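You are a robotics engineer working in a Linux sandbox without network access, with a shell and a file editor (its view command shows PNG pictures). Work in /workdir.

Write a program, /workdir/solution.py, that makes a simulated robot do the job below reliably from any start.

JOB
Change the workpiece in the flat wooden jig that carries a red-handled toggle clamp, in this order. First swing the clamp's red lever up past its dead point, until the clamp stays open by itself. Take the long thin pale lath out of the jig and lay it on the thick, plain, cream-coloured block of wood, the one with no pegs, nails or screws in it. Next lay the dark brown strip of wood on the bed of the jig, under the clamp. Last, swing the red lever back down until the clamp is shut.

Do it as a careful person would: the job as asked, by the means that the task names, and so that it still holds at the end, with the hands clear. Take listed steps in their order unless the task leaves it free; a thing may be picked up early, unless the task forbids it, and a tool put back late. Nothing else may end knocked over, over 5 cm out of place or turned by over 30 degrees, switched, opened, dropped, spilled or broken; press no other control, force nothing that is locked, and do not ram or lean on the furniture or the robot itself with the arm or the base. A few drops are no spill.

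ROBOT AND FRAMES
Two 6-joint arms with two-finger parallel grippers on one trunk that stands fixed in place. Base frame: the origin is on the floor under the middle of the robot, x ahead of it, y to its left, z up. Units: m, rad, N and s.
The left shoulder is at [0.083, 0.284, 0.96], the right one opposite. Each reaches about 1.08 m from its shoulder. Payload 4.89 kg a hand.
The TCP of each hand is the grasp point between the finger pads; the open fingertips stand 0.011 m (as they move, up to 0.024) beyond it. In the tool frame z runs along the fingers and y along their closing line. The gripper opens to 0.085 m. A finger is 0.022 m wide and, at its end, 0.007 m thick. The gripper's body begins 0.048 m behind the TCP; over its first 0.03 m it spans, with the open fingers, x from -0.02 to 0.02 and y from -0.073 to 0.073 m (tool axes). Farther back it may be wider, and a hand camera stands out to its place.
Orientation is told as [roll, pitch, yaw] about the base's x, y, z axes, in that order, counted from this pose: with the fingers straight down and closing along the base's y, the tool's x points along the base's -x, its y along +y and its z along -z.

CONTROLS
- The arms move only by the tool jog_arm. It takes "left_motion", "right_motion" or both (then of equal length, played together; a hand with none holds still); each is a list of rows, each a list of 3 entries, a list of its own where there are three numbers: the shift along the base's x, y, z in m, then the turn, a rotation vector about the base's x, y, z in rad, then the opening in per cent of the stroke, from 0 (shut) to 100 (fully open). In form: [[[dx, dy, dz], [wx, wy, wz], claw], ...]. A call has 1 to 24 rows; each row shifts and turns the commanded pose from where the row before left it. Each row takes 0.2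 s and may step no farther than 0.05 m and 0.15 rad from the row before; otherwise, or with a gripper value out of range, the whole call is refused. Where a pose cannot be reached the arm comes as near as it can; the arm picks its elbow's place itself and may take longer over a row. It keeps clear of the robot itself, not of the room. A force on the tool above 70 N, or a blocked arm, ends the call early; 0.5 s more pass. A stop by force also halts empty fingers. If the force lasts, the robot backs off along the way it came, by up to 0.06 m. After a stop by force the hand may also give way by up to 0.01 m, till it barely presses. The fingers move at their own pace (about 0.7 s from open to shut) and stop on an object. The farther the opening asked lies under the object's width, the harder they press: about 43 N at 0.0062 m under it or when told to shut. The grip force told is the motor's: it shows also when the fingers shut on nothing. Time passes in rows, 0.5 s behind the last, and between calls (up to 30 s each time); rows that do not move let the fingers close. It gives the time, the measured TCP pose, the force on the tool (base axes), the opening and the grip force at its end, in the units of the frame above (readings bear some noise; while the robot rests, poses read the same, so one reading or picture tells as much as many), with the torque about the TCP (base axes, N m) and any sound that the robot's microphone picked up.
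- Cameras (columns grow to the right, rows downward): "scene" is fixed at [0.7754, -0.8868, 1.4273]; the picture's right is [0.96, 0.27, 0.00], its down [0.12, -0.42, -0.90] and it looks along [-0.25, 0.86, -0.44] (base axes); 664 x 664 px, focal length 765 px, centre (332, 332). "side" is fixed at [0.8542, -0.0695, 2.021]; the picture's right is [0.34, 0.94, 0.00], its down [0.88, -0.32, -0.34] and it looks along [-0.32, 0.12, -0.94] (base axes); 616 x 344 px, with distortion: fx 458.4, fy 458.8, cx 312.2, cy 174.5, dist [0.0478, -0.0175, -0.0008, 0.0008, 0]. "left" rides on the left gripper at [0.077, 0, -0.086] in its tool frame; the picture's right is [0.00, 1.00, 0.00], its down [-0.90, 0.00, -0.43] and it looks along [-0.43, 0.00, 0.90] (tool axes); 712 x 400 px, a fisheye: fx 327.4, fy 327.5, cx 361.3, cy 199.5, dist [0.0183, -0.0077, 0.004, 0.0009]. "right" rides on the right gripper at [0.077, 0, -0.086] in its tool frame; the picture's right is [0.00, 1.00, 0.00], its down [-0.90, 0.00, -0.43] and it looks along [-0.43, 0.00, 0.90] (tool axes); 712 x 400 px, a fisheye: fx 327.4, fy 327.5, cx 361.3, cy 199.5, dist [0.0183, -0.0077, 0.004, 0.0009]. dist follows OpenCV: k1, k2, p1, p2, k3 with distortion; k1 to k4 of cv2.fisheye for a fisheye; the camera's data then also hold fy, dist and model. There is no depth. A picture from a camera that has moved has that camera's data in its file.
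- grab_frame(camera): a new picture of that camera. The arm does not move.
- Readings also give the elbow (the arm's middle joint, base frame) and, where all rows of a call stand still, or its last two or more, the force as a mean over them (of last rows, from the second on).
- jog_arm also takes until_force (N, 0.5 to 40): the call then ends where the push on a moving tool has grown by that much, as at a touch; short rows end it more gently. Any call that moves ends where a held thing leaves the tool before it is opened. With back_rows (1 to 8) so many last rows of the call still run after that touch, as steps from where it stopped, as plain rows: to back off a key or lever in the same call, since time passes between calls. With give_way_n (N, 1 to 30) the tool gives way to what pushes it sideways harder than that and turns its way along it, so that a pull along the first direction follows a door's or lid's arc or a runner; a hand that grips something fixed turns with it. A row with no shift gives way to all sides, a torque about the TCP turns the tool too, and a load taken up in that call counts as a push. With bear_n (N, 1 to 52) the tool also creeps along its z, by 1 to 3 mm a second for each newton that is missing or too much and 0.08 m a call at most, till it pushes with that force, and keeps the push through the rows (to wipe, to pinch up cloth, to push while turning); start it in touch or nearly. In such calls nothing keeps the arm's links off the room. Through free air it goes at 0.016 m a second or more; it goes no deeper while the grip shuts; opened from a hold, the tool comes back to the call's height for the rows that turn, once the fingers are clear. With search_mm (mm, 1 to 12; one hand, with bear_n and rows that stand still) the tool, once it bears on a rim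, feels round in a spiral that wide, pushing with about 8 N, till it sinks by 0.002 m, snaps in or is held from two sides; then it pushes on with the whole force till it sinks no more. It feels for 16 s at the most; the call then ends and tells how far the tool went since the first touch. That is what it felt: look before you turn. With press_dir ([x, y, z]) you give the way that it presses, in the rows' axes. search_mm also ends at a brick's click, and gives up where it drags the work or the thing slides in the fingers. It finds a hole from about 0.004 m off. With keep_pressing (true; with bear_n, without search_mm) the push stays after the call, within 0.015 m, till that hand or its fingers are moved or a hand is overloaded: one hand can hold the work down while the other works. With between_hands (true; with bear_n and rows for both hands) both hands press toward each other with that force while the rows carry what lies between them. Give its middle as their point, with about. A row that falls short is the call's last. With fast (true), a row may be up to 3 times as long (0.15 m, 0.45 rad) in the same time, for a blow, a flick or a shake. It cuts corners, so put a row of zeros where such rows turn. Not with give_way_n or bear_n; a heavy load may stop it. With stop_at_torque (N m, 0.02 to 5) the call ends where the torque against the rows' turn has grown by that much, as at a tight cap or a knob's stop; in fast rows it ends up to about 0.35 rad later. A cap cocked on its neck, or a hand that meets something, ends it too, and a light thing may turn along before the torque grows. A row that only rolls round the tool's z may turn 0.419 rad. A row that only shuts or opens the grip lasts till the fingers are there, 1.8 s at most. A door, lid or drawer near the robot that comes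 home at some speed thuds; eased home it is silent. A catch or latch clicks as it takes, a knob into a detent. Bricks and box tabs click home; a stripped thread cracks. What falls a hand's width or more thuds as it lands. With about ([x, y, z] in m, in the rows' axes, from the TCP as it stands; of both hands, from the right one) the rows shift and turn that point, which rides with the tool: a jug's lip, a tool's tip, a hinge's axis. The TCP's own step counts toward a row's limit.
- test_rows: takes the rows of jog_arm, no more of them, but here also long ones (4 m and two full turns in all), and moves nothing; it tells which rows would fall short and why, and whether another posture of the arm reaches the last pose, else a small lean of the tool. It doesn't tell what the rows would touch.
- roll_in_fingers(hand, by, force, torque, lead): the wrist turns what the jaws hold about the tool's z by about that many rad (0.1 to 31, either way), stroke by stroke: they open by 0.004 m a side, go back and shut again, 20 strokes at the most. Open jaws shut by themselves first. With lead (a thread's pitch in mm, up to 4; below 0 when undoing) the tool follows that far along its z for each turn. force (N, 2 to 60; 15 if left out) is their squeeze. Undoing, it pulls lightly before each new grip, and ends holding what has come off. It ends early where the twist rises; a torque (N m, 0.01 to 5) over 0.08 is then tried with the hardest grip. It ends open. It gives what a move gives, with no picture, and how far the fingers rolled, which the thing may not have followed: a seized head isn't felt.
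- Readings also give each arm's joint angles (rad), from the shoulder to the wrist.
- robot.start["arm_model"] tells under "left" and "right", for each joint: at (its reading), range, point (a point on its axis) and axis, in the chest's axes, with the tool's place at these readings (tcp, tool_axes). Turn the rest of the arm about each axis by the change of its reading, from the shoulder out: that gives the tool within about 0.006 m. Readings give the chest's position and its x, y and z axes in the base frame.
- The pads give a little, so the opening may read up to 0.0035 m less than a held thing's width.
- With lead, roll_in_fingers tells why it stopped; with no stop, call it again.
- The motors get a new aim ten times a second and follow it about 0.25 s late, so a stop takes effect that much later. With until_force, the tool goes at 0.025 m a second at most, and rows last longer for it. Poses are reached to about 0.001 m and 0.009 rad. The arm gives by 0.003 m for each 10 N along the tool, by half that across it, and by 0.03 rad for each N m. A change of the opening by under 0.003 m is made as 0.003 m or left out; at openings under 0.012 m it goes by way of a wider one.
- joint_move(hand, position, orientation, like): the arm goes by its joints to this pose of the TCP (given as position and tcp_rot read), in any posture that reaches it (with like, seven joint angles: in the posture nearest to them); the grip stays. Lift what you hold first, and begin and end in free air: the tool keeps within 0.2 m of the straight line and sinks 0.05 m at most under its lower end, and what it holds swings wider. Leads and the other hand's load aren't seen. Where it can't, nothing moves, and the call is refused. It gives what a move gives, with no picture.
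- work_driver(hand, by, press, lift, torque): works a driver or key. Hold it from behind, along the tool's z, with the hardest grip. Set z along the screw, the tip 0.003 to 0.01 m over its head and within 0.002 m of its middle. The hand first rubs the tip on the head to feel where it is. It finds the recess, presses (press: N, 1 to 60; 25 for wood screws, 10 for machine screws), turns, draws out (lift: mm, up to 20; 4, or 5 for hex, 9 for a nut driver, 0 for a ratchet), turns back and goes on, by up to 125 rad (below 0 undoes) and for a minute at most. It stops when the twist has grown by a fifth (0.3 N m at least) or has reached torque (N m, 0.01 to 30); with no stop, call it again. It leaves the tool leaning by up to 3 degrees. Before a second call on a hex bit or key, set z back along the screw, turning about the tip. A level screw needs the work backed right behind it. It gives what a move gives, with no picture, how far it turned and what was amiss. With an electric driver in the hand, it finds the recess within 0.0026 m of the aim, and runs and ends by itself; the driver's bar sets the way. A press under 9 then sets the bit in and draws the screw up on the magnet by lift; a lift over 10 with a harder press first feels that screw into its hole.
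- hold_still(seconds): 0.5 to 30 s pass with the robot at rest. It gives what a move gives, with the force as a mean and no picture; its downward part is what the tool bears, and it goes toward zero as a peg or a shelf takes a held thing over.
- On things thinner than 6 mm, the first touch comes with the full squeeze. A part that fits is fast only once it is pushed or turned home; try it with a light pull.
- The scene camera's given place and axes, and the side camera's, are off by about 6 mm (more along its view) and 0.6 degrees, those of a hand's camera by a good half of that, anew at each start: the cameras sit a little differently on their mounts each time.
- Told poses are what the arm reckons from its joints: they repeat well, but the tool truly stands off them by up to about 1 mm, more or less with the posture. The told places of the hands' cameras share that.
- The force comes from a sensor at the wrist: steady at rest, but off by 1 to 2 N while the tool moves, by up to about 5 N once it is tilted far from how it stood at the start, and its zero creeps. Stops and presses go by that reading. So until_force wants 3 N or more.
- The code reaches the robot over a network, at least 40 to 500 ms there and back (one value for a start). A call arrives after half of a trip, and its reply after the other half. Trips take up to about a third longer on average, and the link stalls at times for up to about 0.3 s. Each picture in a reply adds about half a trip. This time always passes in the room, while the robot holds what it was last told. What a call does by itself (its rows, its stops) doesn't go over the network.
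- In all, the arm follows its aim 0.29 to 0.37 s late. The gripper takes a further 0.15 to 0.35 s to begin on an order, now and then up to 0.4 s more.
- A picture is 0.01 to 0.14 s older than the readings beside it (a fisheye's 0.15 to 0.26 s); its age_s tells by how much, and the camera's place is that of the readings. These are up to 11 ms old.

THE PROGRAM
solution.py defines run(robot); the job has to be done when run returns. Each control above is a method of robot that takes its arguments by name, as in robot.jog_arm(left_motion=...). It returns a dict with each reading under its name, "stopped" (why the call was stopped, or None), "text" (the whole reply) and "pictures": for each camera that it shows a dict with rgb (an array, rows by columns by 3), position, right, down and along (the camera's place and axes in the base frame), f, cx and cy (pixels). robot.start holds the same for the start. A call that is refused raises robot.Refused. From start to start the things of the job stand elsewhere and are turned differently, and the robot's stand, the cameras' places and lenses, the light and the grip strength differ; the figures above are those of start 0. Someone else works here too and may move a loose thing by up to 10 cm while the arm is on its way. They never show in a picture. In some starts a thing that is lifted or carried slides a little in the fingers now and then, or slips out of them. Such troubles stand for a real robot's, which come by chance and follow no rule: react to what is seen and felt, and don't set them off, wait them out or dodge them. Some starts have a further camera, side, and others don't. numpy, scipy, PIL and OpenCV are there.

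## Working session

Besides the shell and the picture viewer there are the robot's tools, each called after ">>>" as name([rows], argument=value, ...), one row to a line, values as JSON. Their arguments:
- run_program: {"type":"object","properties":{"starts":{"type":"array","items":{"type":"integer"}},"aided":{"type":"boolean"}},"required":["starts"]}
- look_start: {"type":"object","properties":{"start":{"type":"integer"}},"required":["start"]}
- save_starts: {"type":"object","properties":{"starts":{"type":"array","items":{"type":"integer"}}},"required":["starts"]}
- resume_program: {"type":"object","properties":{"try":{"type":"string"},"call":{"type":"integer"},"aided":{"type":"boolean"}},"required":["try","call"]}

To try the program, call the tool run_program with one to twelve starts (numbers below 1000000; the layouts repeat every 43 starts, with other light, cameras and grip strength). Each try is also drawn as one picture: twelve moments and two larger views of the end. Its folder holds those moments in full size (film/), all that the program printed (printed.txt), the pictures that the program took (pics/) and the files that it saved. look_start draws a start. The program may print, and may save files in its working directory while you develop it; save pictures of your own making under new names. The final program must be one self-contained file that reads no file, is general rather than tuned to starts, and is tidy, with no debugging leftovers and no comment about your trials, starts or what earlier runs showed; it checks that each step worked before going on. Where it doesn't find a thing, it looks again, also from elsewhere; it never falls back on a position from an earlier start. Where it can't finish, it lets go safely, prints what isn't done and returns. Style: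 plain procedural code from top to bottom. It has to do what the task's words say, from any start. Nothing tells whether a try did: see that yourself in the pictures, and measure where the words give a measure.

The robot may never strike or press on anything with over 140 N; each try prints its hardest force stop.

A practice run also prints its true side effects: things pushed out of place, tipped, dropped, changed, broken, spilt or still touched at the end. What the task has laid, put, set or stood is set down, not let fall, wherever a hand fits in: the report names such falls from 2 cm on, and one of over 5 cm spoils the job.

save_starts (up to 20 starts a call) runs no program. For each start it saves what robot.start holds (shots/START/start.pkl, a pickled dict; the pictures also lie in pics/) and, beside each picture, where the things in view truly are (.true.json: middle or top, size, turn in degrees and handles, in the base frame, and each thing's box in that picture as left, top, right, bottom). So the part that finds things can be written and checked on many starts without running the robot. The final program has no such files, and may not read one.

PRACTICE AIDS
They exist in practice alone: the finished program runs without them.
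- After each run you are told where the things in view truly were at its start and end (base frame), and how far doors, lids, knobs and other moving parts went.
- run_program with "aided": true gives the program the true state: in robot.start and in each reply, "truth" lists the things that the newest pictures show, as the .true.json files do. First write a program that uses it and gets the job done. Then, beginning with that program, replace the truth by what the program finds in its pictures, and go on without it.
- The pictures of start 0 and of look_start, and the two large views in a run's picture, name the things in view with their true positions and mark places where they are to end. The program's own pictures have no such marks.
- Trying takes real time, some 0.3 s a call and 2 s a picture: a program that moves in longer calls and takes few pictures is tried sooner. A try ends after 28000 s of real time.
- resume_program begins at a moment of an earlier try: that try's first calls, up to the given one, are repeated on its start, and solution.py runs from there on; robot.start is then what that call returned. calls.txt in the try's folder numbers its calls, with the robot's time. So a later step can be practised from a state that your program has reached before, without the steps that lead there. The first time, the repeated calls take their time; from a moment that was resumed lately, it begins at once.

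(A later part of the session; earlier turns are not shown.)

```bash
cd /workdir && ls && cat lg.sh && ./lg.sh 018_start60 | head -150
```

```text
cal.pkl
devtail.py
ds.py
head_explore.py
inject.py
lg.sh
lg2.sh
lib_dev.py
part1.py
part1_old.py
part1_v1.py
part1_v2.py
part2.py
part2_v1.py
part2_v2.py
pics
pool.pkl
refs.pkl
runs
shots
sol_dev.py
solution.py
start0
t1.py
t10.py
t11.py
t12.py
t13.py
t14.py
t15.py
t16.py
t17.py
t18.py
t19.py
t2.py
t20.py
t3.py
t4.py
t5.py
t6.py
t7.py
t8.py
t9.py
vis.py
#!/bin/bash
# compact view of a run's log
for r in "$@"; do echo "=== $r"; grep '#\|=\|STOP\|Error\|n23 c0' runs/$r/log.txt | sed 's/ T\[[^]]*\]//; s/STOP stopped in row/STOP/; s/the force on the tool changed.*/force/; s/the held thing left.*/LEFT/; s/ left\[.*//; s/ r\[[^]]*\]//; s/ 0.0000\]/]/g; s/, None//g; s/toggle clamp //; s/{.until_force.: \([0-9]*\)}/u\1/; s/(\(left\|right\) hand)//' | cut -c1-150; done
=== 018_start60
  = lever ([0.664, 0.1, 0.97], -0.0)
  = pine lath ([0.69, 0.04, 0.908], -90.0, 0)
  = maple rail ([0.523, -0.32, 0.897], -89.0, 0)
  = walnut offcut ([0.535, 0.147, 0.891], -99.0, 0)
  # rough jig [0.7760 0.0998 0.8805 0.0042] 0.590
  # jig [0.7763 0.0996 0.8805 0.0016] 0.596 0.880 0.881
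  # found [0.5215 -0.3206 0.9155 1.5919] 0.438 [0.5342 0.1459 0.9025 1.4034] 0.563
32 77.9 l n23 c0  p[0.744, 0.0998, 1.1056] F[-15.7, 2.9, -23.8] o0.0221 g31  
  = lever ([0.772, 0.1, 1.071], 80.0)
  # lever 80.000
  # locate lath [0.6881 0.0395 0.9185 1.5774] 0.356
  # locate block [0.5197 -0.3206 0.9155 1.5753] 0.392
  # grip right 0 -0.008
  # moved? lath 0.588
  = pine lath ([0.619, -0.181, 0.94], -90.0, 0)
  # moved? block 0.793
  # DROP lath [0.6024 -0.2122 0.9564]
55 132.3 r n12 c0  p[0.6025, -0.2123, 0.9864] F[-0.3, 0.5, -1.0] o0.0000 g24 STOP injected: LEFT
  = pine lath ([0.575, -0.206, 0.9], -87.0, 90)
  # on edge? lath [0.5740 -0.2067 0.9205 1.6200] 0.491 0.286
  # grip left 0 0
  # moved? lath 0.889
68 161.1 l n14 c40 u5 p[0.5745, -0.2072, 0.9383] F[0.5, -0.6, 1.6] o0.0340 g0 STOP 6 : force
  # short 0.033
71 169.0 l n23 c0  p[0.6187, 0.0266, 0.9902] F[0.3, -1.0, -0.6] o0.0200 g31  
72 173.9 l n24 c0 u4 p[0.6191, 0.0269, 0.9575] F[-0.8, 0.1, 1.4] o0.0200 g31 STOP 21 : force
  = pine lath ([0.644, 0.027, 0.918], -90.0, 90)
  # locate lath [0.6397 0.0210 0.9185 1.5667] 0.260
  # locate lath [0.6417 0.0245 0.9185 1.5716] 0.264
  # locate lath [0.6345 0.0255 0.9355 1.5700] 0.237
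  # locate lath [0.6351 0.0255 0.9355 1.5700] 0.254
  # locate block [0.5219 -0.3206 0.9155 1.5982] 0.424
  # grip right 0 0.000
  # moved? lath 0.644
  = pine lath ([0.635, 0.027, 0.918], -90.0, 90)
  # on edge? lath [0.6338 0.0261 0.9385 1.5717] 0.408 0.238
  # grip left 0 0.000
  # moved? lath 0.740
122 294.3 l n24 c0 u4 p[0.6186, 0.0269, 0.9245] F[0.2, -0.6, 0.7] o0.0200 g31 STOP 21 : force
  = pine lath ([0.645, 0.027, 0.918], -89.0, 90)
  # locate lath [0.6419 0.0246 0.9185 1.5733] 0.261
  # locate lath [0.6420 0.0247 0.9185 1.5750] 0.199
  # locate lath [0.6420 0.0232 0.9185 1.5733] 0.225
  # locate block [0.5210 -0.3207 0.9155 1.5940] 0.433
  # grip right 0 0.000
  # moved? lath 0.385
  # on edge? lath [0.6428 0.0264 0.9385 1.5850] 0.383 0.236
  # grip left 0 0.000
  # moved? lath 0.751
166 400.9 l n24 c0 u4 p[0.6188, 0.0269, 0.9239] F[-0.2, 0.3, 0.7] o0.0200 g31 STOP 20 : force
  = pine lath ([0.646, 0.027, 0.918], -91.0, 90)
  # locate lath [0.6423 0.0221 0.9185 1.5534] 0.248
  # locate lath [0.6352 0.0258 0.9355 1.5667] 0.292
  # locate block [0.5221 -0.3209 0.9155 1.5961] 0.391
  # grip right 0 0.000
  # moved? lath 0.633
  = pine lath ([0.636, 0.027, 0.918], -90.0, 90)
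  # on edge? lath [0.6339 0.0263 0.9385 1.5633] 0.403 0.242
  # grip left 0 0.000
  # moved? lath 0.740
206 492.8 l n24 c0 u4 p[0.6185, 0.0277, 0.9244] F[0.1, 0.3, 1.6] o0.0200 g31 STOP 20 : force
  = pine lath ([0.644, 0.026, 0.918], -90.0, 90)
  # locate lath [0.6405 0.0204 0.9185 1.5633] 0.260
  # locate lath [0.6346 0.0254 0.9355 1.5750] 0.291
  # locate block [0.5214 -0.3206 0.9155 1.5982] 0.414
  # grip right 0 0.000
  # moved? lath 0.659
  = pine lath ([0.635, 0.026, 0.918], -90.0, 90)
  # on edge? lath [0.6333 0.0257 0.9385 1.5733] 0.402 0.232
  # grip left 0 0.000
  # moved? lath 0.735
246 583.1 l n24 c0 u4 p[0.6184, 0.0269, 0.923] F[-0.3, -0.5, 1.4] o0.0200 g31 STOP 21 : force
  = pine lath ([0.638, 0.026, 0.918], -90.0, 90)
  # locate lath [0.6340 0.0210 0.9185 1.5633] 0.256
  # locate lath [0.6265 0.0224 0.9355 1.5866] 0.268
  # locate lath [0.6289 0.0275 0.9355 1.5799] 0.231
  # locate block [0.5208 -0.3206 0.9155 1.5940] 0.403
  # grip right 0 0.000
  # moved? lath 0.688
  = pine lath ([0.629, 0.026, 0.918], -90.0, 90)
  # on edge? lath [0.6276 0.0262 0.9385 1.5783] 0.422 0.261
  # grip left 0 0.000
  # moved? lath 0.740
292 692.9 l n24 c0 u4 p[0.6189, 0.0275, 0.9245] F[0.1, -0.9, 1.3] o0.0200 g30 STOP 20 : force
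  = pine lath ([0.643, 0.027, 0.918], -90.0, 90)
  # locate lath [0.6395 0.0232 0.9185 1.5701] 0.262
  # locate lath [0.6392 0.0251 0.9185 1.5635] 0.250
  # locate lath [0.6344 0.0267 0.9355 1.5716] 0.231
  # locate lath [0.6344 0.0261 0.9355 1.5750] 0.265
  # locate block [0.5217 -0.3206 0.9155 1.5940] 0.415
  # grip right 0 0.000
  # moved? lath 0.673
  = pine lath ([0.634, 0.027, 0.918], -90.0, 90)
  # on edge? lath [0.6328 0.0265 0.9385 1.5800] 0.403 0.233
  # grip left 0 0.000
  # moved? lath 0.742
342 810.7 l n24 c0 u4 p[0.6181, 0.0273, 0.9516] F[0.0, -0.9, 0.7] o0.0200 g31 STOP 5 : force
  = pine lath ([0.656, 0.028, 0.908], -90.0, 0)
  # locate lath [0.6540 0.0270 0.9185 1.5683] 0.421
  # locate block [0.5217 -0.3206 0.9155 1.6044] 0.438
  # grip right 0 0.000
  # moved? lath 0.491
  = pine lath ([0.619, -0.179, 0.939], -90.0, 0)
  # moved? block 0.789
367 864.2 r n24 c0 u4 p[0.5222, -0.3208, 0.9419] F[-0.5, 1.4, 0.8] o0.0400 g31 STOP 11 : force
  = pine lath ([0.522, -0.32, 0.925], -87.0, 0)
  # locate lath [0.5207 -0.3210 0.9355 1.6267] 0.415
  # locate strip [0.5346 0.1457 0.9025 1.4183] 0.659
  # grip left 0 0
  # moved? strip 0.588
  # DROP strip [0.5750 0.0275 0.9364]
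387 909.4 l n12 c0  p[0.5753, 0.0273, 0.9663] F[0.0, -0.9, 0.2] o0.0000 g24 STOP injected: LEFT
  = walnut offcut ([0.575, 0.03, 0.891], -90.0, 0)
  # on edge? strip [0.5712 0.0275 0.9014 1.5691 -0.0276] 0.416 0.604
  # locate strip [0.5731 0.0287 0.9025 1.5767] 0.604
  # grip left 0 0
  # moved? strip 0.765
403 940.5 l n14 c54 u5 p[0.5717, 0.0285, 0.9083] F[-0.9, -1.3, -0.3] o0.0460 g0 STOP 14 : force
  # short 0.004
408 950.9 l n23 c0 u4 p[0.6337, 0.0272, 0.9285] F[0.2, -0.8, 1.2] o0.0315 g30 STOP 10 : force
  # short 0.005
410 956.3 l n18 c0 u4 p[0.6934, 0.0275, 0.9286] F[0.1, -0.5, 1.2] o0.0315 g31 STOP 5 : force
  = walnut offcut ([0.693, 0.029, 0.909], -90.0, 0)
  # locate strip [0.6911 0.0271 0.9205 1.5665] 0.397
422 983.5 l n23 c0  p[0.6301, 0.0999, 0.9933] F[14.3, -0.2, 7.3] o0.0221 g31  
  = lever ([0.664, 0.1, 0.97], -0.0)
  # lever -0.500
  # locate strip [0.6915 0.0267 0.9205 1.5715] 0.344
  # locate lath [0.5210 -0.3208 0.9355 1.6250] 0.410
```

```bash
cd /workdir && cat part1.py
```

```text
"""Change the workpiece in the toggle-clamp jig: open, lath onto the block, strip in, shut."""
import itertools
from types import SimpleNamespace

import cv2
import numpy as np
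from scipy.optimize import least_squares
from scipy.spatial.transform import Rotation

# Loose things: length, width and height, and the colour relative to the bench top
# as log ratios (brightness, red over green, green over blue) with their leeway.
LATH = SimpleNamespace(name="lath", size=(0.36, 0.04, 0.02),
                       tint=(-0.28, 0.06, 0.11), leeway=(0.5, 0.08, 0.1))
STRIP = SimpleNamespace(name="strip", size=(0.239, 0.032, 0.022),
                        tint=(-0.83, 0.13, -0.01), leeway=(0.55, 0.12, 0.16))
BLOCK = SimpleNamespace(name="block", size=(0.28, 0.08, 0.035),
                        tint=(-0.05, 0.0, 0.01), leeway=(0.35, 0.08, 0.09))
HANDLE = SimpleNamespace(name="handle", size=(0.09, 0.022, 0.016),
                         tint=(-0.8, 0.87, 0.0), leeway=(0.8, 0.45, 0.4))

# The jig's own frame: the origin is on the bench under the lever's pivot, and x runs
# from the shut handle toward the pivot. A part is (x0, x1, y0, y1, height of its top).
BASE = (-0.17, 0.03, -0.25, 0.09, 0.018)
FENCE = (-0.045, -0.02, -0.25, 0.09, 0.046)
GUIDE = (-0.11, -0.021, -0.19, -0.13, 0.062)
GRIP = (-0.181, -0.091, -0.011, 0.011, 0.094)
SHUT_CLAMP = (-0.181, 0.0, -0.011, 0.011, 0.1)
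PIVOT = np.array([0.0, 0.0, 0.076])
HANDLE_MIDDLE = np.array([-0.136, 0.0, 0.015])    # from the pivot, with the clamp shut
LEVER_OPEN = np.radians(80)

# Places in that frame for the middle of a carried piece.
BED = (-0.083, -0.072)    # under the clamp's pad, with the hand between the guide and the clamp
FRONT = -0.143            # x on the base, before the guide
CORRIDOR = -0.158         # x at which the hand passes the open clamp
LANE = -0.21              # x on the bench, with room for a finger beside the base
LANE_END = 0.125          # y at which a piece can turn round the base's corner
OVER_BLOCK = 0.05         # height at which its underside clears the block

# The hand, in the tool frame.
DOWN = np.diag([-1.0, 1.0, -1.0])
CAMERA_AT = np.array([0.077, 0.0, -0.086])
CAMERA_AXES = np.array([[0, 1, 0], [-0.902, 0, -0.431], [-0.431, 0, 0.902]]).T
STROKE = 0.085
FINGERTIP = 0.0235    # beyond the TCP, with the fingers round a piece
UP = np.array([0.0, 0.0, 1.0])

# Hand poses (x, y, z, yaw, pitch) out of the way, and for a first look over the bench.
PARK = {"left": np.array([0.38, 0.45, 1.22, 0, 0]), "right": np.array([0.38, -0.45, 1.22, 0, 0])}
SURVEY = {"left": [(0.54, 0.3, 1.2, 0, 0), (0.58, 0.15, 1.12, 0, -0.4), (0.68, 0.16, 1.18, -1.57, 0),
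                   (0.62, 0.02, 1.16, 0, 0.25), (0.68, 0.1, 1.12, 1.57, 0)],
          "right": [(0.52, -0.3, 1.2, 0, 0), (0.52, -0.15, 1.12, 0, -0.4), (0.6, -0.1, 1.18, -1.57, 0),
                    (0.58, -0.05, 1.16, 0, 0.25), (0.6, -0.28, 1.12, 1.57, 0)]}
HANDS = ("left", "right")
OTHER = {"left": "right", "right": "left"}
BENCH_AREA = (0.67, 0.05), (0.27, 0.6)    # middle and half size
LOOKING_SPAN = {"left": (-0.25, 0.7), "right": (-0.7, 0.25)}    # y, clear of the other hand
# Successive looks for a thing: half the searched square, half the views' spacing, their distance.
LOOKS = ((0.13, 0.07, 0.27), (0.2, 0.14, 0.31), (0.4, 0.25, 0.38), (0.13, 0.07, 0.27), (0.2, 0.1, 0.33))

UNSEEN = 0.25     # the score of an edge that no view shows
FAINT = 0.1       # the least likeness at which a thing counts as glimpsed
CLEAR = 0.27      # the least likeness at which it counts as seen
UNMOVED = 0.42    # the least score of its outline at which it counts as still in its place
TRIES = 9


class Unfinished(Exception):
    """A step of the job cannot be done."""


# ---------------------------------------------------------------- geometry

def turn(x=0.0, y=0.0, z=0.0):
    return Rotation.from_rotvec([x, y, z]).as_matrix()


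def heading(yaw):
    return np.array([np.cos(yaw), np.sin(yaw), 0.0])


def off_line(yaw, other):
    """The smaller signed angle from the line with direction `other` to the one with `yaw`."""
    return (yaw - other + np.pi / 2) % np.pi - np.pi / 2


def from_frame(pose, points):
    """Base-frame places of points given in a pose's frame; a pose is x, y, z, yaw, pitch."""
    return pose[:3] + np.asarray(points) @ (turn(z=pose[3]) @ turn(y=pose[4])).T


def into_frame(pose, points):
    return (np.asarray(points) - pose[:3]) @ turn(z=pose[3]) @ turn(y=pose[4])


# ---------------------------------------------------------------- hand cameras

def mounted(picture, mount):
    """The picture with its camera's place and axes, corrected by the mount's error."""
    axes = np.array([picture["right"], picture["down"], picture["along"]]).T
    return dict(picture, place=picture["position"] + axes @ mount[:3],
                axes=axes @ turn(*mount[3:]))


def lens(view, angle):
    """The fisheye's picture radius, in focal lengths, over the angle from its axis."""
    return np.polyval([*view["dist"][::-1], 1.0], angle * angle)


def to_pixels(view, points):
    q = (points - view["place"]) @ view["axes"]
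    across = np.maximum(np.hypot(q[..., 0], q[..., 1]), 1e-9)
    angle = np.arctan2(across, q[..., 2])
    scale = angle * lens(view, angle) / across
    return np.stack([view["cx"] + view["f"] * scale * q[..., 0],
                     view["cy"] + view["fy"] * scale * q[..., 1]], -1).astype(np.float32)


def pixel_rays(view):
    """Each pixel's line of sight in the camera's axes."""
    row, column = np.indices(view["rgb"].shape[:2], np.float32)
    a, b = (column - view["cx"]) / view["f"], (row - view["cy"]) / view["fy"]
    radius = np.maximum(np.hypot(a, b), 1e-9)
    angle = radius / lens(view, radius)
    return np.stack([a / radius * np.sin(angle), b / radius * np.sin(angle), np.cos(angle)], -1)


def clear_pixels(rays, opening, held):
    """Where the picture shows the room, and not the fingers or the thing they hold."""
    clear = rays[..., 2] > 0.5
    rays = rays @ CAMERA_AXES.T
    for face in (0.016, -0.016):
        way = (face - CAMERA_AT[0]) / np.minimum(rays[..., 0], -1e-6)
        y, z = np.abs(way * rays[..., 1]), CAMERA_AT[2] + way * rays[..., 2]
        clear &= ~((z < 0.035 - 0.13 * opening) & (y < 0.1)
                   & ((y > opening / 2 - 0.009) | (z < -0.03)))
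    if held:
        clear &= np.abs(rays[..., 1]) * 0.09 > (opening / 2 + 0.009) * rays[..., 2]
    return clear


def make_view(picture, mount, opening=STROKE, held=False):
    """Adds the log colours relative to the bright bench top, NaN where the room is hidden."""
    view = mounted(picture, mount)
    rays = pixel_rays(view)
    clear = clear_pixels(rays, opening, held)
    log = np.log(cv2.GaussianBlur(picture["rgb"].astype(np.float32), (0, 0), 0.7) + 8)
    brightness = log.sum(-1)
    log -= np.median(log[clear & (brightness >= np.percentile(brightness[clear], 70))], axis=0)
    log[~clear] = np.nan
    return dict(view, log=log, rays=rays @ view["axes"].T)


def hits(place, rays, pose, size):
    """Which rays from that place meet a box; its pose is that of the middle of its top face."""
    start = into_frame(pose, place) + size[2] / 2 * UP
    rays = into_frame(pose, rays + pose[:3]) + 1e-9
    a, b = ((side * np.array(size) / 2 - start) / rays for side in (-1, 1))
    return np.maximum(a, b).min(-1) > np.maximum(np.minimum(a, b).max(-1), 0)


def blanked(view, pose, size):
    """The view without what a box hides."""
    hidden = hits(view["place"], view["rays"], pose, np.add(size, (0.008, 0.008, 0)))
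    return dict(view, log=np.where(hidden[..., None], np.float32(np.nan), view["log"]))


def without_part(view, jig, part, depth):
    """The view without what a part of the jig hides, down to that depth under its top."""
    x0, x1, y0, y1, top = part
    return blanked(view, np.r_[from_frame(jig, ((x0 + x1) / 2, (y0 + y1) / 2, top)), jig[3:]],
                   (x1 - x0, y1 - y0, depth))


def sample(view, points):
    """The view's log colours at base-frame points, an array of three or more dimensions."""
    pixels = to_pixels(view, points).reshape(len(points), -1, 2)
    colours = cv2.remap(view["log"], pixels, None, cv2.INTER_LINEAR, borderValue=(np.nan,) * 3)
    return colours.reshape(points.shape)


def level_grid(middle, half, z, step):
    x, y = (middle[i] + np.arange(-half[i], half[i], step) for i in (0, 1))
    return np.stack(np.meshgrid(x, y, [z], indexing="ij"), -1)[:, :, 0]


def mean_seen(values, axis):
    """The mean of what isn't NaN, and zero where all is."""
    return np.nansum(values, axis) / np.maximum(np.isfinite(values).sum(axis), 1)


def features(picture, z):
    """Bearings in the camera's axes, and descriptors, of the picture's spots as seen from above."""
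    view = make_view(picture, np.zeros(6))
    step = 0.001
    grid = level_grid(view["place"], (0.36, 0.42), z, step)
    top = sample(view, grid).mean(-1)
    seen = cv2.erode(np.isfinite(top).astype(np.uint8), np.ones((15, 15)))
    grey = np.clip(190 + 130 * np.nan_to_num(top), 0, 255).astype(np.uint8)
    sift = cv2.SIFT_create(nfeatures=2500, contrastThreshold=0.008, edgeThreshold=7, sigma=2.2)
    spots = [cv2.KeyPoint(*k.pt, k.size, 0, 0, k.octave)
             for k in {k.pt: k for k in sift.detect(grey, seen)}.values()]
    spots, descriptors = sift.compute(grey, spots)
    rays = grid[0, 0] + step * np.array([[k.pt[1], k.pt[0], 0] for k in spots]) - view["place"]
    return rays @ view["axes"] / np.linalg.norm(rays, axis=1)[:, None], descriptors


def calibrate(pictures):
    """The mount error that makes a hand camera's pictures agree, and the bench's height.

    Returns None if the pictures share too few spots."""
    level = np.mean([p["position"][2] for p in pictures]) - 0.35
    found = [features(p, level) for p in pictures]
    matches = [(i, j, found[i][0][best.queryIdx], found[j][0][best.trainIdx])
               for i, j in itertools.combinations(range(len(pictures)), 2)
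               for best, second in cv2.BFMatcher().knnMatch(found[i][1], found[j][1], k=2)
               if best.distance < 0.8 * second.distance]
    if not matches:
        return None
    first, other, ray_a, ray_b = map(np.array, zip(*matches))

    def crossings(mount):
        views = [mounted(p, mount) for p in pictures]
        places, axes = np.array([v["place"] for v in views]), np.array([v["axes"] for v in views])
        a, b = np.einsum("nij,nj->ni", axes[first], ray_a), np.einsum("nij,nj->ni", axes[other], ray_b)
        normal, between = np.cross(a, b), places[other] - places[first]
        sine = np.maximum(np.linalg.norm(normal, axis=1), 1e-6)
        way = (np.cross(between, b) * normal).sum(1) / sine ** 2
        return (between * normal).sum(1) / sine, way, places[first, 2] + way * a[:, 2]

    gap, way, _ = crossings(np.zeros(6))
    keep = (np.abs(gap) < 0.025) & (way > 0.15) & (way < 0.7)
    usual = np.array([0.004] * 3 + [0.007] * 3)
    error = np.zeros(6)
    for loss in ("soft_l1", "cauchy"):
        error = least_squares(lambda e: np.r_[crossings(e * usual)[0][keep] / way[keep] / 0.002, e],
                              error, loss=loss).x
    gap, _, z = crossings(error * usual)
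    z = z[keep & (np.abs(gap) < 0.0015)]
    if len(z) < 60:
        return None
    commonest = z[np.argmax((np.abs(z[:, None] - z) < 0.003).sum(1))]
    return error * usual, np.median(z[np.abs(z - commonest) < 0.005])


# ---------------------------------------------------------------- finding things
# A thing's pose is that of the middle of its top face, with x along its length.

def tint_mismatch(colours, thing):
    """From 0 for the thing's own colour to 1 for quite another."""
    red, green, blue = np.moveaxis(colours, -1, 0)
    tint = np.stack([(red + green + blue) / 3, red - green, green - blue], -1)
    square = (((tint - thing.tint) / thing.leeway) ** 2).sum(-1)
    return square / (1 + square)


def rough_poses(views, thing, middle, half, z, count=4):
    """The likeliest poses at which a plain top face of the thing's size and colour lies at z."""
    step = 0.0025
    length, width = thing.size[:2]
    grid = level_grid(middle, np.add(half, length / 2), z, step)
    layers = []
    for view in views:
        top = sample(view, grid)
        dx, dy = (cv2.Sobel(top, -1, *order, scale=1 / 8) for order in ((0, 1), (1, 0)))
        xx, yy, xy = (dx * dx).sum(-1), (dy * dy).sum(-1), (dx * dy).sum(-1)
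        square = xx + yy + 1e-9
        edge = np.sqrt(square) / (np.sqrt(square) + 0.04)
        layers.append([edge * (xx - yy) / square, edge * 2 * xy / square,
                       1 - 0.5 * edge - 0.6 * tint_mismatch(top, thing)])
    cosine, sine, plain = mean_seen(np.array(layers), 0).astype(np.float32)

    n = int(np.hypot(length, width) / 2 / step) + 2
    x, y = (np.indices((2 * n + 1, 2 * n + 1)) - n) * step
    yaws = np.arange(0, np.pi, min(0.012 / length, 0.1))
    scores = []
    for yaw in yaws:
        along = np.abs(x * np.cos(yaw) + y * np.sin(yaw)) - length / 2
        across = np.abs(y * np.cos(yaw) - x * np.sin(yaw)) - width / 2
        ends, sides = (np.abs(along) < step) & (across < 0), (np.abs(across) < step) & (along < 0)
        inside = (along < -2 * step) & (across < -2 * step)
        outline = 0.3 * ends / ends.sum() - 0.7 * sides / sides.sum()
        aligned = cosine * np.cos(2 * yaw) + sine * np.sin(2 * yaw)
        scores.append(sum(cv2.filter2D(layer, cv2.CV_32F, kernel, borderType=cv2.BORDER_CONSTANT)
                          for layer, kernel in ((aligned, outline), (plain, inside / inside.sum()))))
    best, best_yaw = np.max(scores, 0), yaws[np.argmax(scores, 0)]
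    best[np.any(np.abs(grid[..., :2] - middle[:2]) > half, -1)] = -np.inf
    poses = []
    for _ in range(count):
        cell = np.unravel_index(np.argmax(best), best.shape)
        poses.append(np.array([*grid[cell], best_yaw[cell], 0.0]))
        best[np.linalg.norm(grid - grid[cell], axis=-1) < 0.015] = -np.inf
    return poses


def box_edges(size, top=(0, 0, 0), ends=3.0, span=0.045):
    """Short pieces of a box's top and foot edges: points, outward normal, is foot, weight."""
    pieces = []
    for axis, side, drop in itertools.product((0, 1), (-1, 1), {0, size[2]}):
        count = max(1, round(size[axis] / span))
        points = np.zeros((count * 6, 3))
        points[:, axis] = np.linspace(-0.5, 0.5, count * 6) * (size[axis] - 0.008)
        points[:, 1 - axis] = side * size[1 - axis] / 2
        points[:, 2] = -drop
        weight = (0.5 if drop else 1.0) * (ends if axis else 1.0) / np.sqrt(count)
        pieces += [(piece + top, side * np.eye(3)[1 - axis], drop > 0, weight)
                   for piece in points.reshape(count, 6, 3)]
    return pieces


def edge_steps(views, edges, poses, gap, thing):
    """For each pose and piece of edge, from 0 to 1, how clear a step of colour the views show there.

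    With a thing, a top edge counts only as far as it has that thing's colour on its inside."""
    points, normals, foot, _ = map(np.array, zip(*edges))
    turns = Rotation.from_euler("ZY", poses[:, 3:]).as_matrix().transpose(0, 2, 1)
    points = points @ turns[:, None] + poses[:, None, None, :3]
    normals = (normals @ turns)[:, :, None]
    steps = []
    for view in views:
        inside, inner, outer, outside = (sample(view, points + offset * normals).mean(2)
                                         for offset in (-0.005, -gap, gap, 0.005))
        step = np.sqrt(np.linalg.norm(outer - inner, axis=-1) * np.linalg.norm(outside - inside, axis=-1))
        step /= step + 0.15
        if thing:
            step *= np.where(foot, 0.8, 1 - tint_mismatch(inside, thing))
        step[foot & (((view["place"] - points) * normals).sum(-1)[..., 0] < 0)] = np.nan
        steps.append(step)
    return np.where(np.isfinite(steps).any(0), mean_seen(np.array(steps), 0), np.nan)


def edge_scores(views, edges, poses, gap=0.0012, thing=None):
    """For each pose, the geometric mean of its edges' steps, so that a missing edge costs much."""
    _, _, foot, weight = map(np.array, zip(*edges))
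    steps = edge_steps(views, edges, poses, gap, thing)
    weight = weight * (np.isfinite(steps) | ~foot)
    return np.exp((np.log(np.nan_to_num(steps, nan=UNSEEN) + 0.02) * weight).sum(1) / weight.sum(1)) - 0.02


def fit_edges(views, edges, pose, thing=None, tilted=False):
    """Shifts and turns the pose to where its edges fit best; `tilted` frees height and pitch."""
    radius = max(np.linalg.norm(piece[0][0, :2]) for piece in edges)
    free = (-1, 0, 1)
    rise = free if tilted else (0,)
    moves = np.array(list(itertools.product(free, free, rise, free, rise))) / [1, 1, 1, radius, radius]
    for stride, gap in ((0.003, 0.003), (0.0015, 0.002), (0.0006, 0.0012)):
        for _ in range(8):
            poses = pose + stride * moves
            best = np.argmax(edge_scores(views, edges, poses, gap, thing))
            pose = poses[best]
            if not moves[best].any():
                break
    return pose


def fit_thing(views, thing, pose, tilted=False):
    """The best pose of the thing near this one, or along its length from it, and its likeness."""
    edges = box_edges(thing.size)
    pose = fit_edges(views, edges, pose, thing, tilted)
    slid = np.tile(pose, (81, 1))
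    slid[:, :3] = from_frame(pose, np.outer(np.linspace(-0.1, 0.1, 81), (1, 0, 0)))
    pose = slid[np.argmax(edge_scores(views, edges, slid, 0.002, thing))]
    pose = fit_edges(views, edges, pose, thing, tilted)
    return pose, likeness(views, thing, pose)


def likeness(views, thing, pose):
    """How much the views look like the thing at this pose: its edges, less any wrong colour."""
    face = from_frame(pose, level_grid((0, 0), np.multiply(thing.size, 0.4), 0, 0.005))
    wrong = np.array([tint_mismatch(sample(view, face), thing) for view in views])
    wrong = np.nanmean(wrong) if np.isfinite(wrong).any() else 1.0
    return edge_scores(views, box_edges(thing.size), pose[None], thing=thing)[0] - 0.2 * wrong


def candidates(views, thing, middle, half, floors):
    """Fits of the thing, lying at one of these heights with its middle in that area."""
    return [fit_thing(views, thing, rough) for floor in floors
            for rough in rough_poses(views, thing, middle, half, floor + thing.size[2])]


def best_fit(fits):
    return max(fits, key=lambda fit: fit[1])


def outline_shows(view, thing, pose):
    """How clearly the view shows the thing's edges, as far as it can see them, right at this pose."""
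    edges = box_edges(thing.size, span=0.015)
    poses = np.array([np.r_[from_frame(pose, (x, y, 0)), pose[3] + yaw, pose[4]]
                      for x in np.linspace(-0.004, 0.004, 5) for y in np.linspace(-0.003, 0.003, 7)
                      for yaw in (-0.012, 0, 0.012)])
    steps = np.sqrt(edge_steps([view], edges, poses, 0.0012, thing)
                    * edge_steps([view], edges, poses, 0.0012, None))
    weight = np.isfinite(steps) * [edge[3] for edge in edges]
    return np.exp(np.nansum(np.log(steps + 0.02) * weight, 1) / np.maximum(weight.sum(1), 1e-6)).max()


def find_jig(views, middle, half, bench):
    """The jig's frame, from its shut red handle and the edges of its parts, and their fit."""
    edges = [piece for x0, x1, y0, y1, top in (BASE, FENCE, GUIDE, GRIP)
             for piece in box_edges((x1 - x0, y1 - y0, 0), ((x0 + x1) / 2, (y0 + y1) / 2, top), 1.0)]
    frames = []
    for handle in rough_poses(views, HANDLE, middle, half, bench + GRIP[4], count=1):
        handle = fit_edges(views, box_edges((*HANDLE.size[:2], 0)), handle)
        for yaw, error in itertools.product((handle[3], handle[3] - np.pi), np.linspace(-0.09, 0.09, 7)):
            origin = handle[:2] - HANDLE_MIDDLE[0] * heading(yaw + error)[:2]
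            frames.append(fit_edges(views, edges, np.r_[origin, bench, yaw + error, 0.0]))
    scores = edge_scores(views, edges, np.array(frames))
    return frames[np.argmax(scores)], scores.max()


def lever_angle(view, jig):
    """The angle at which the handle's outline covers the most red, or None if it covers little."""
    angles = np.radians(np.arange(-4, 88, 0.5))
    red = view["log"][::3, ::3, 0] - view["log"][::3, ::3, 1] > 0.3
    cover = []
    for angle in angles:
        top = from_frame(jig, PIVOT + turn(y=angle) @ (HANDLE_MIDDLE + HANDLE.size[2] / 2 * UP))
        outline = hits(view["place"], view["rays"][::3, ::3], np.r_[top, jig[3], angle], HANDLE.size)
        cover.append(red[outline].sum() / max(outline.sum(), 1))
    return angles[np.argmax(cover)] if max(cover) > 0.5 else None
```

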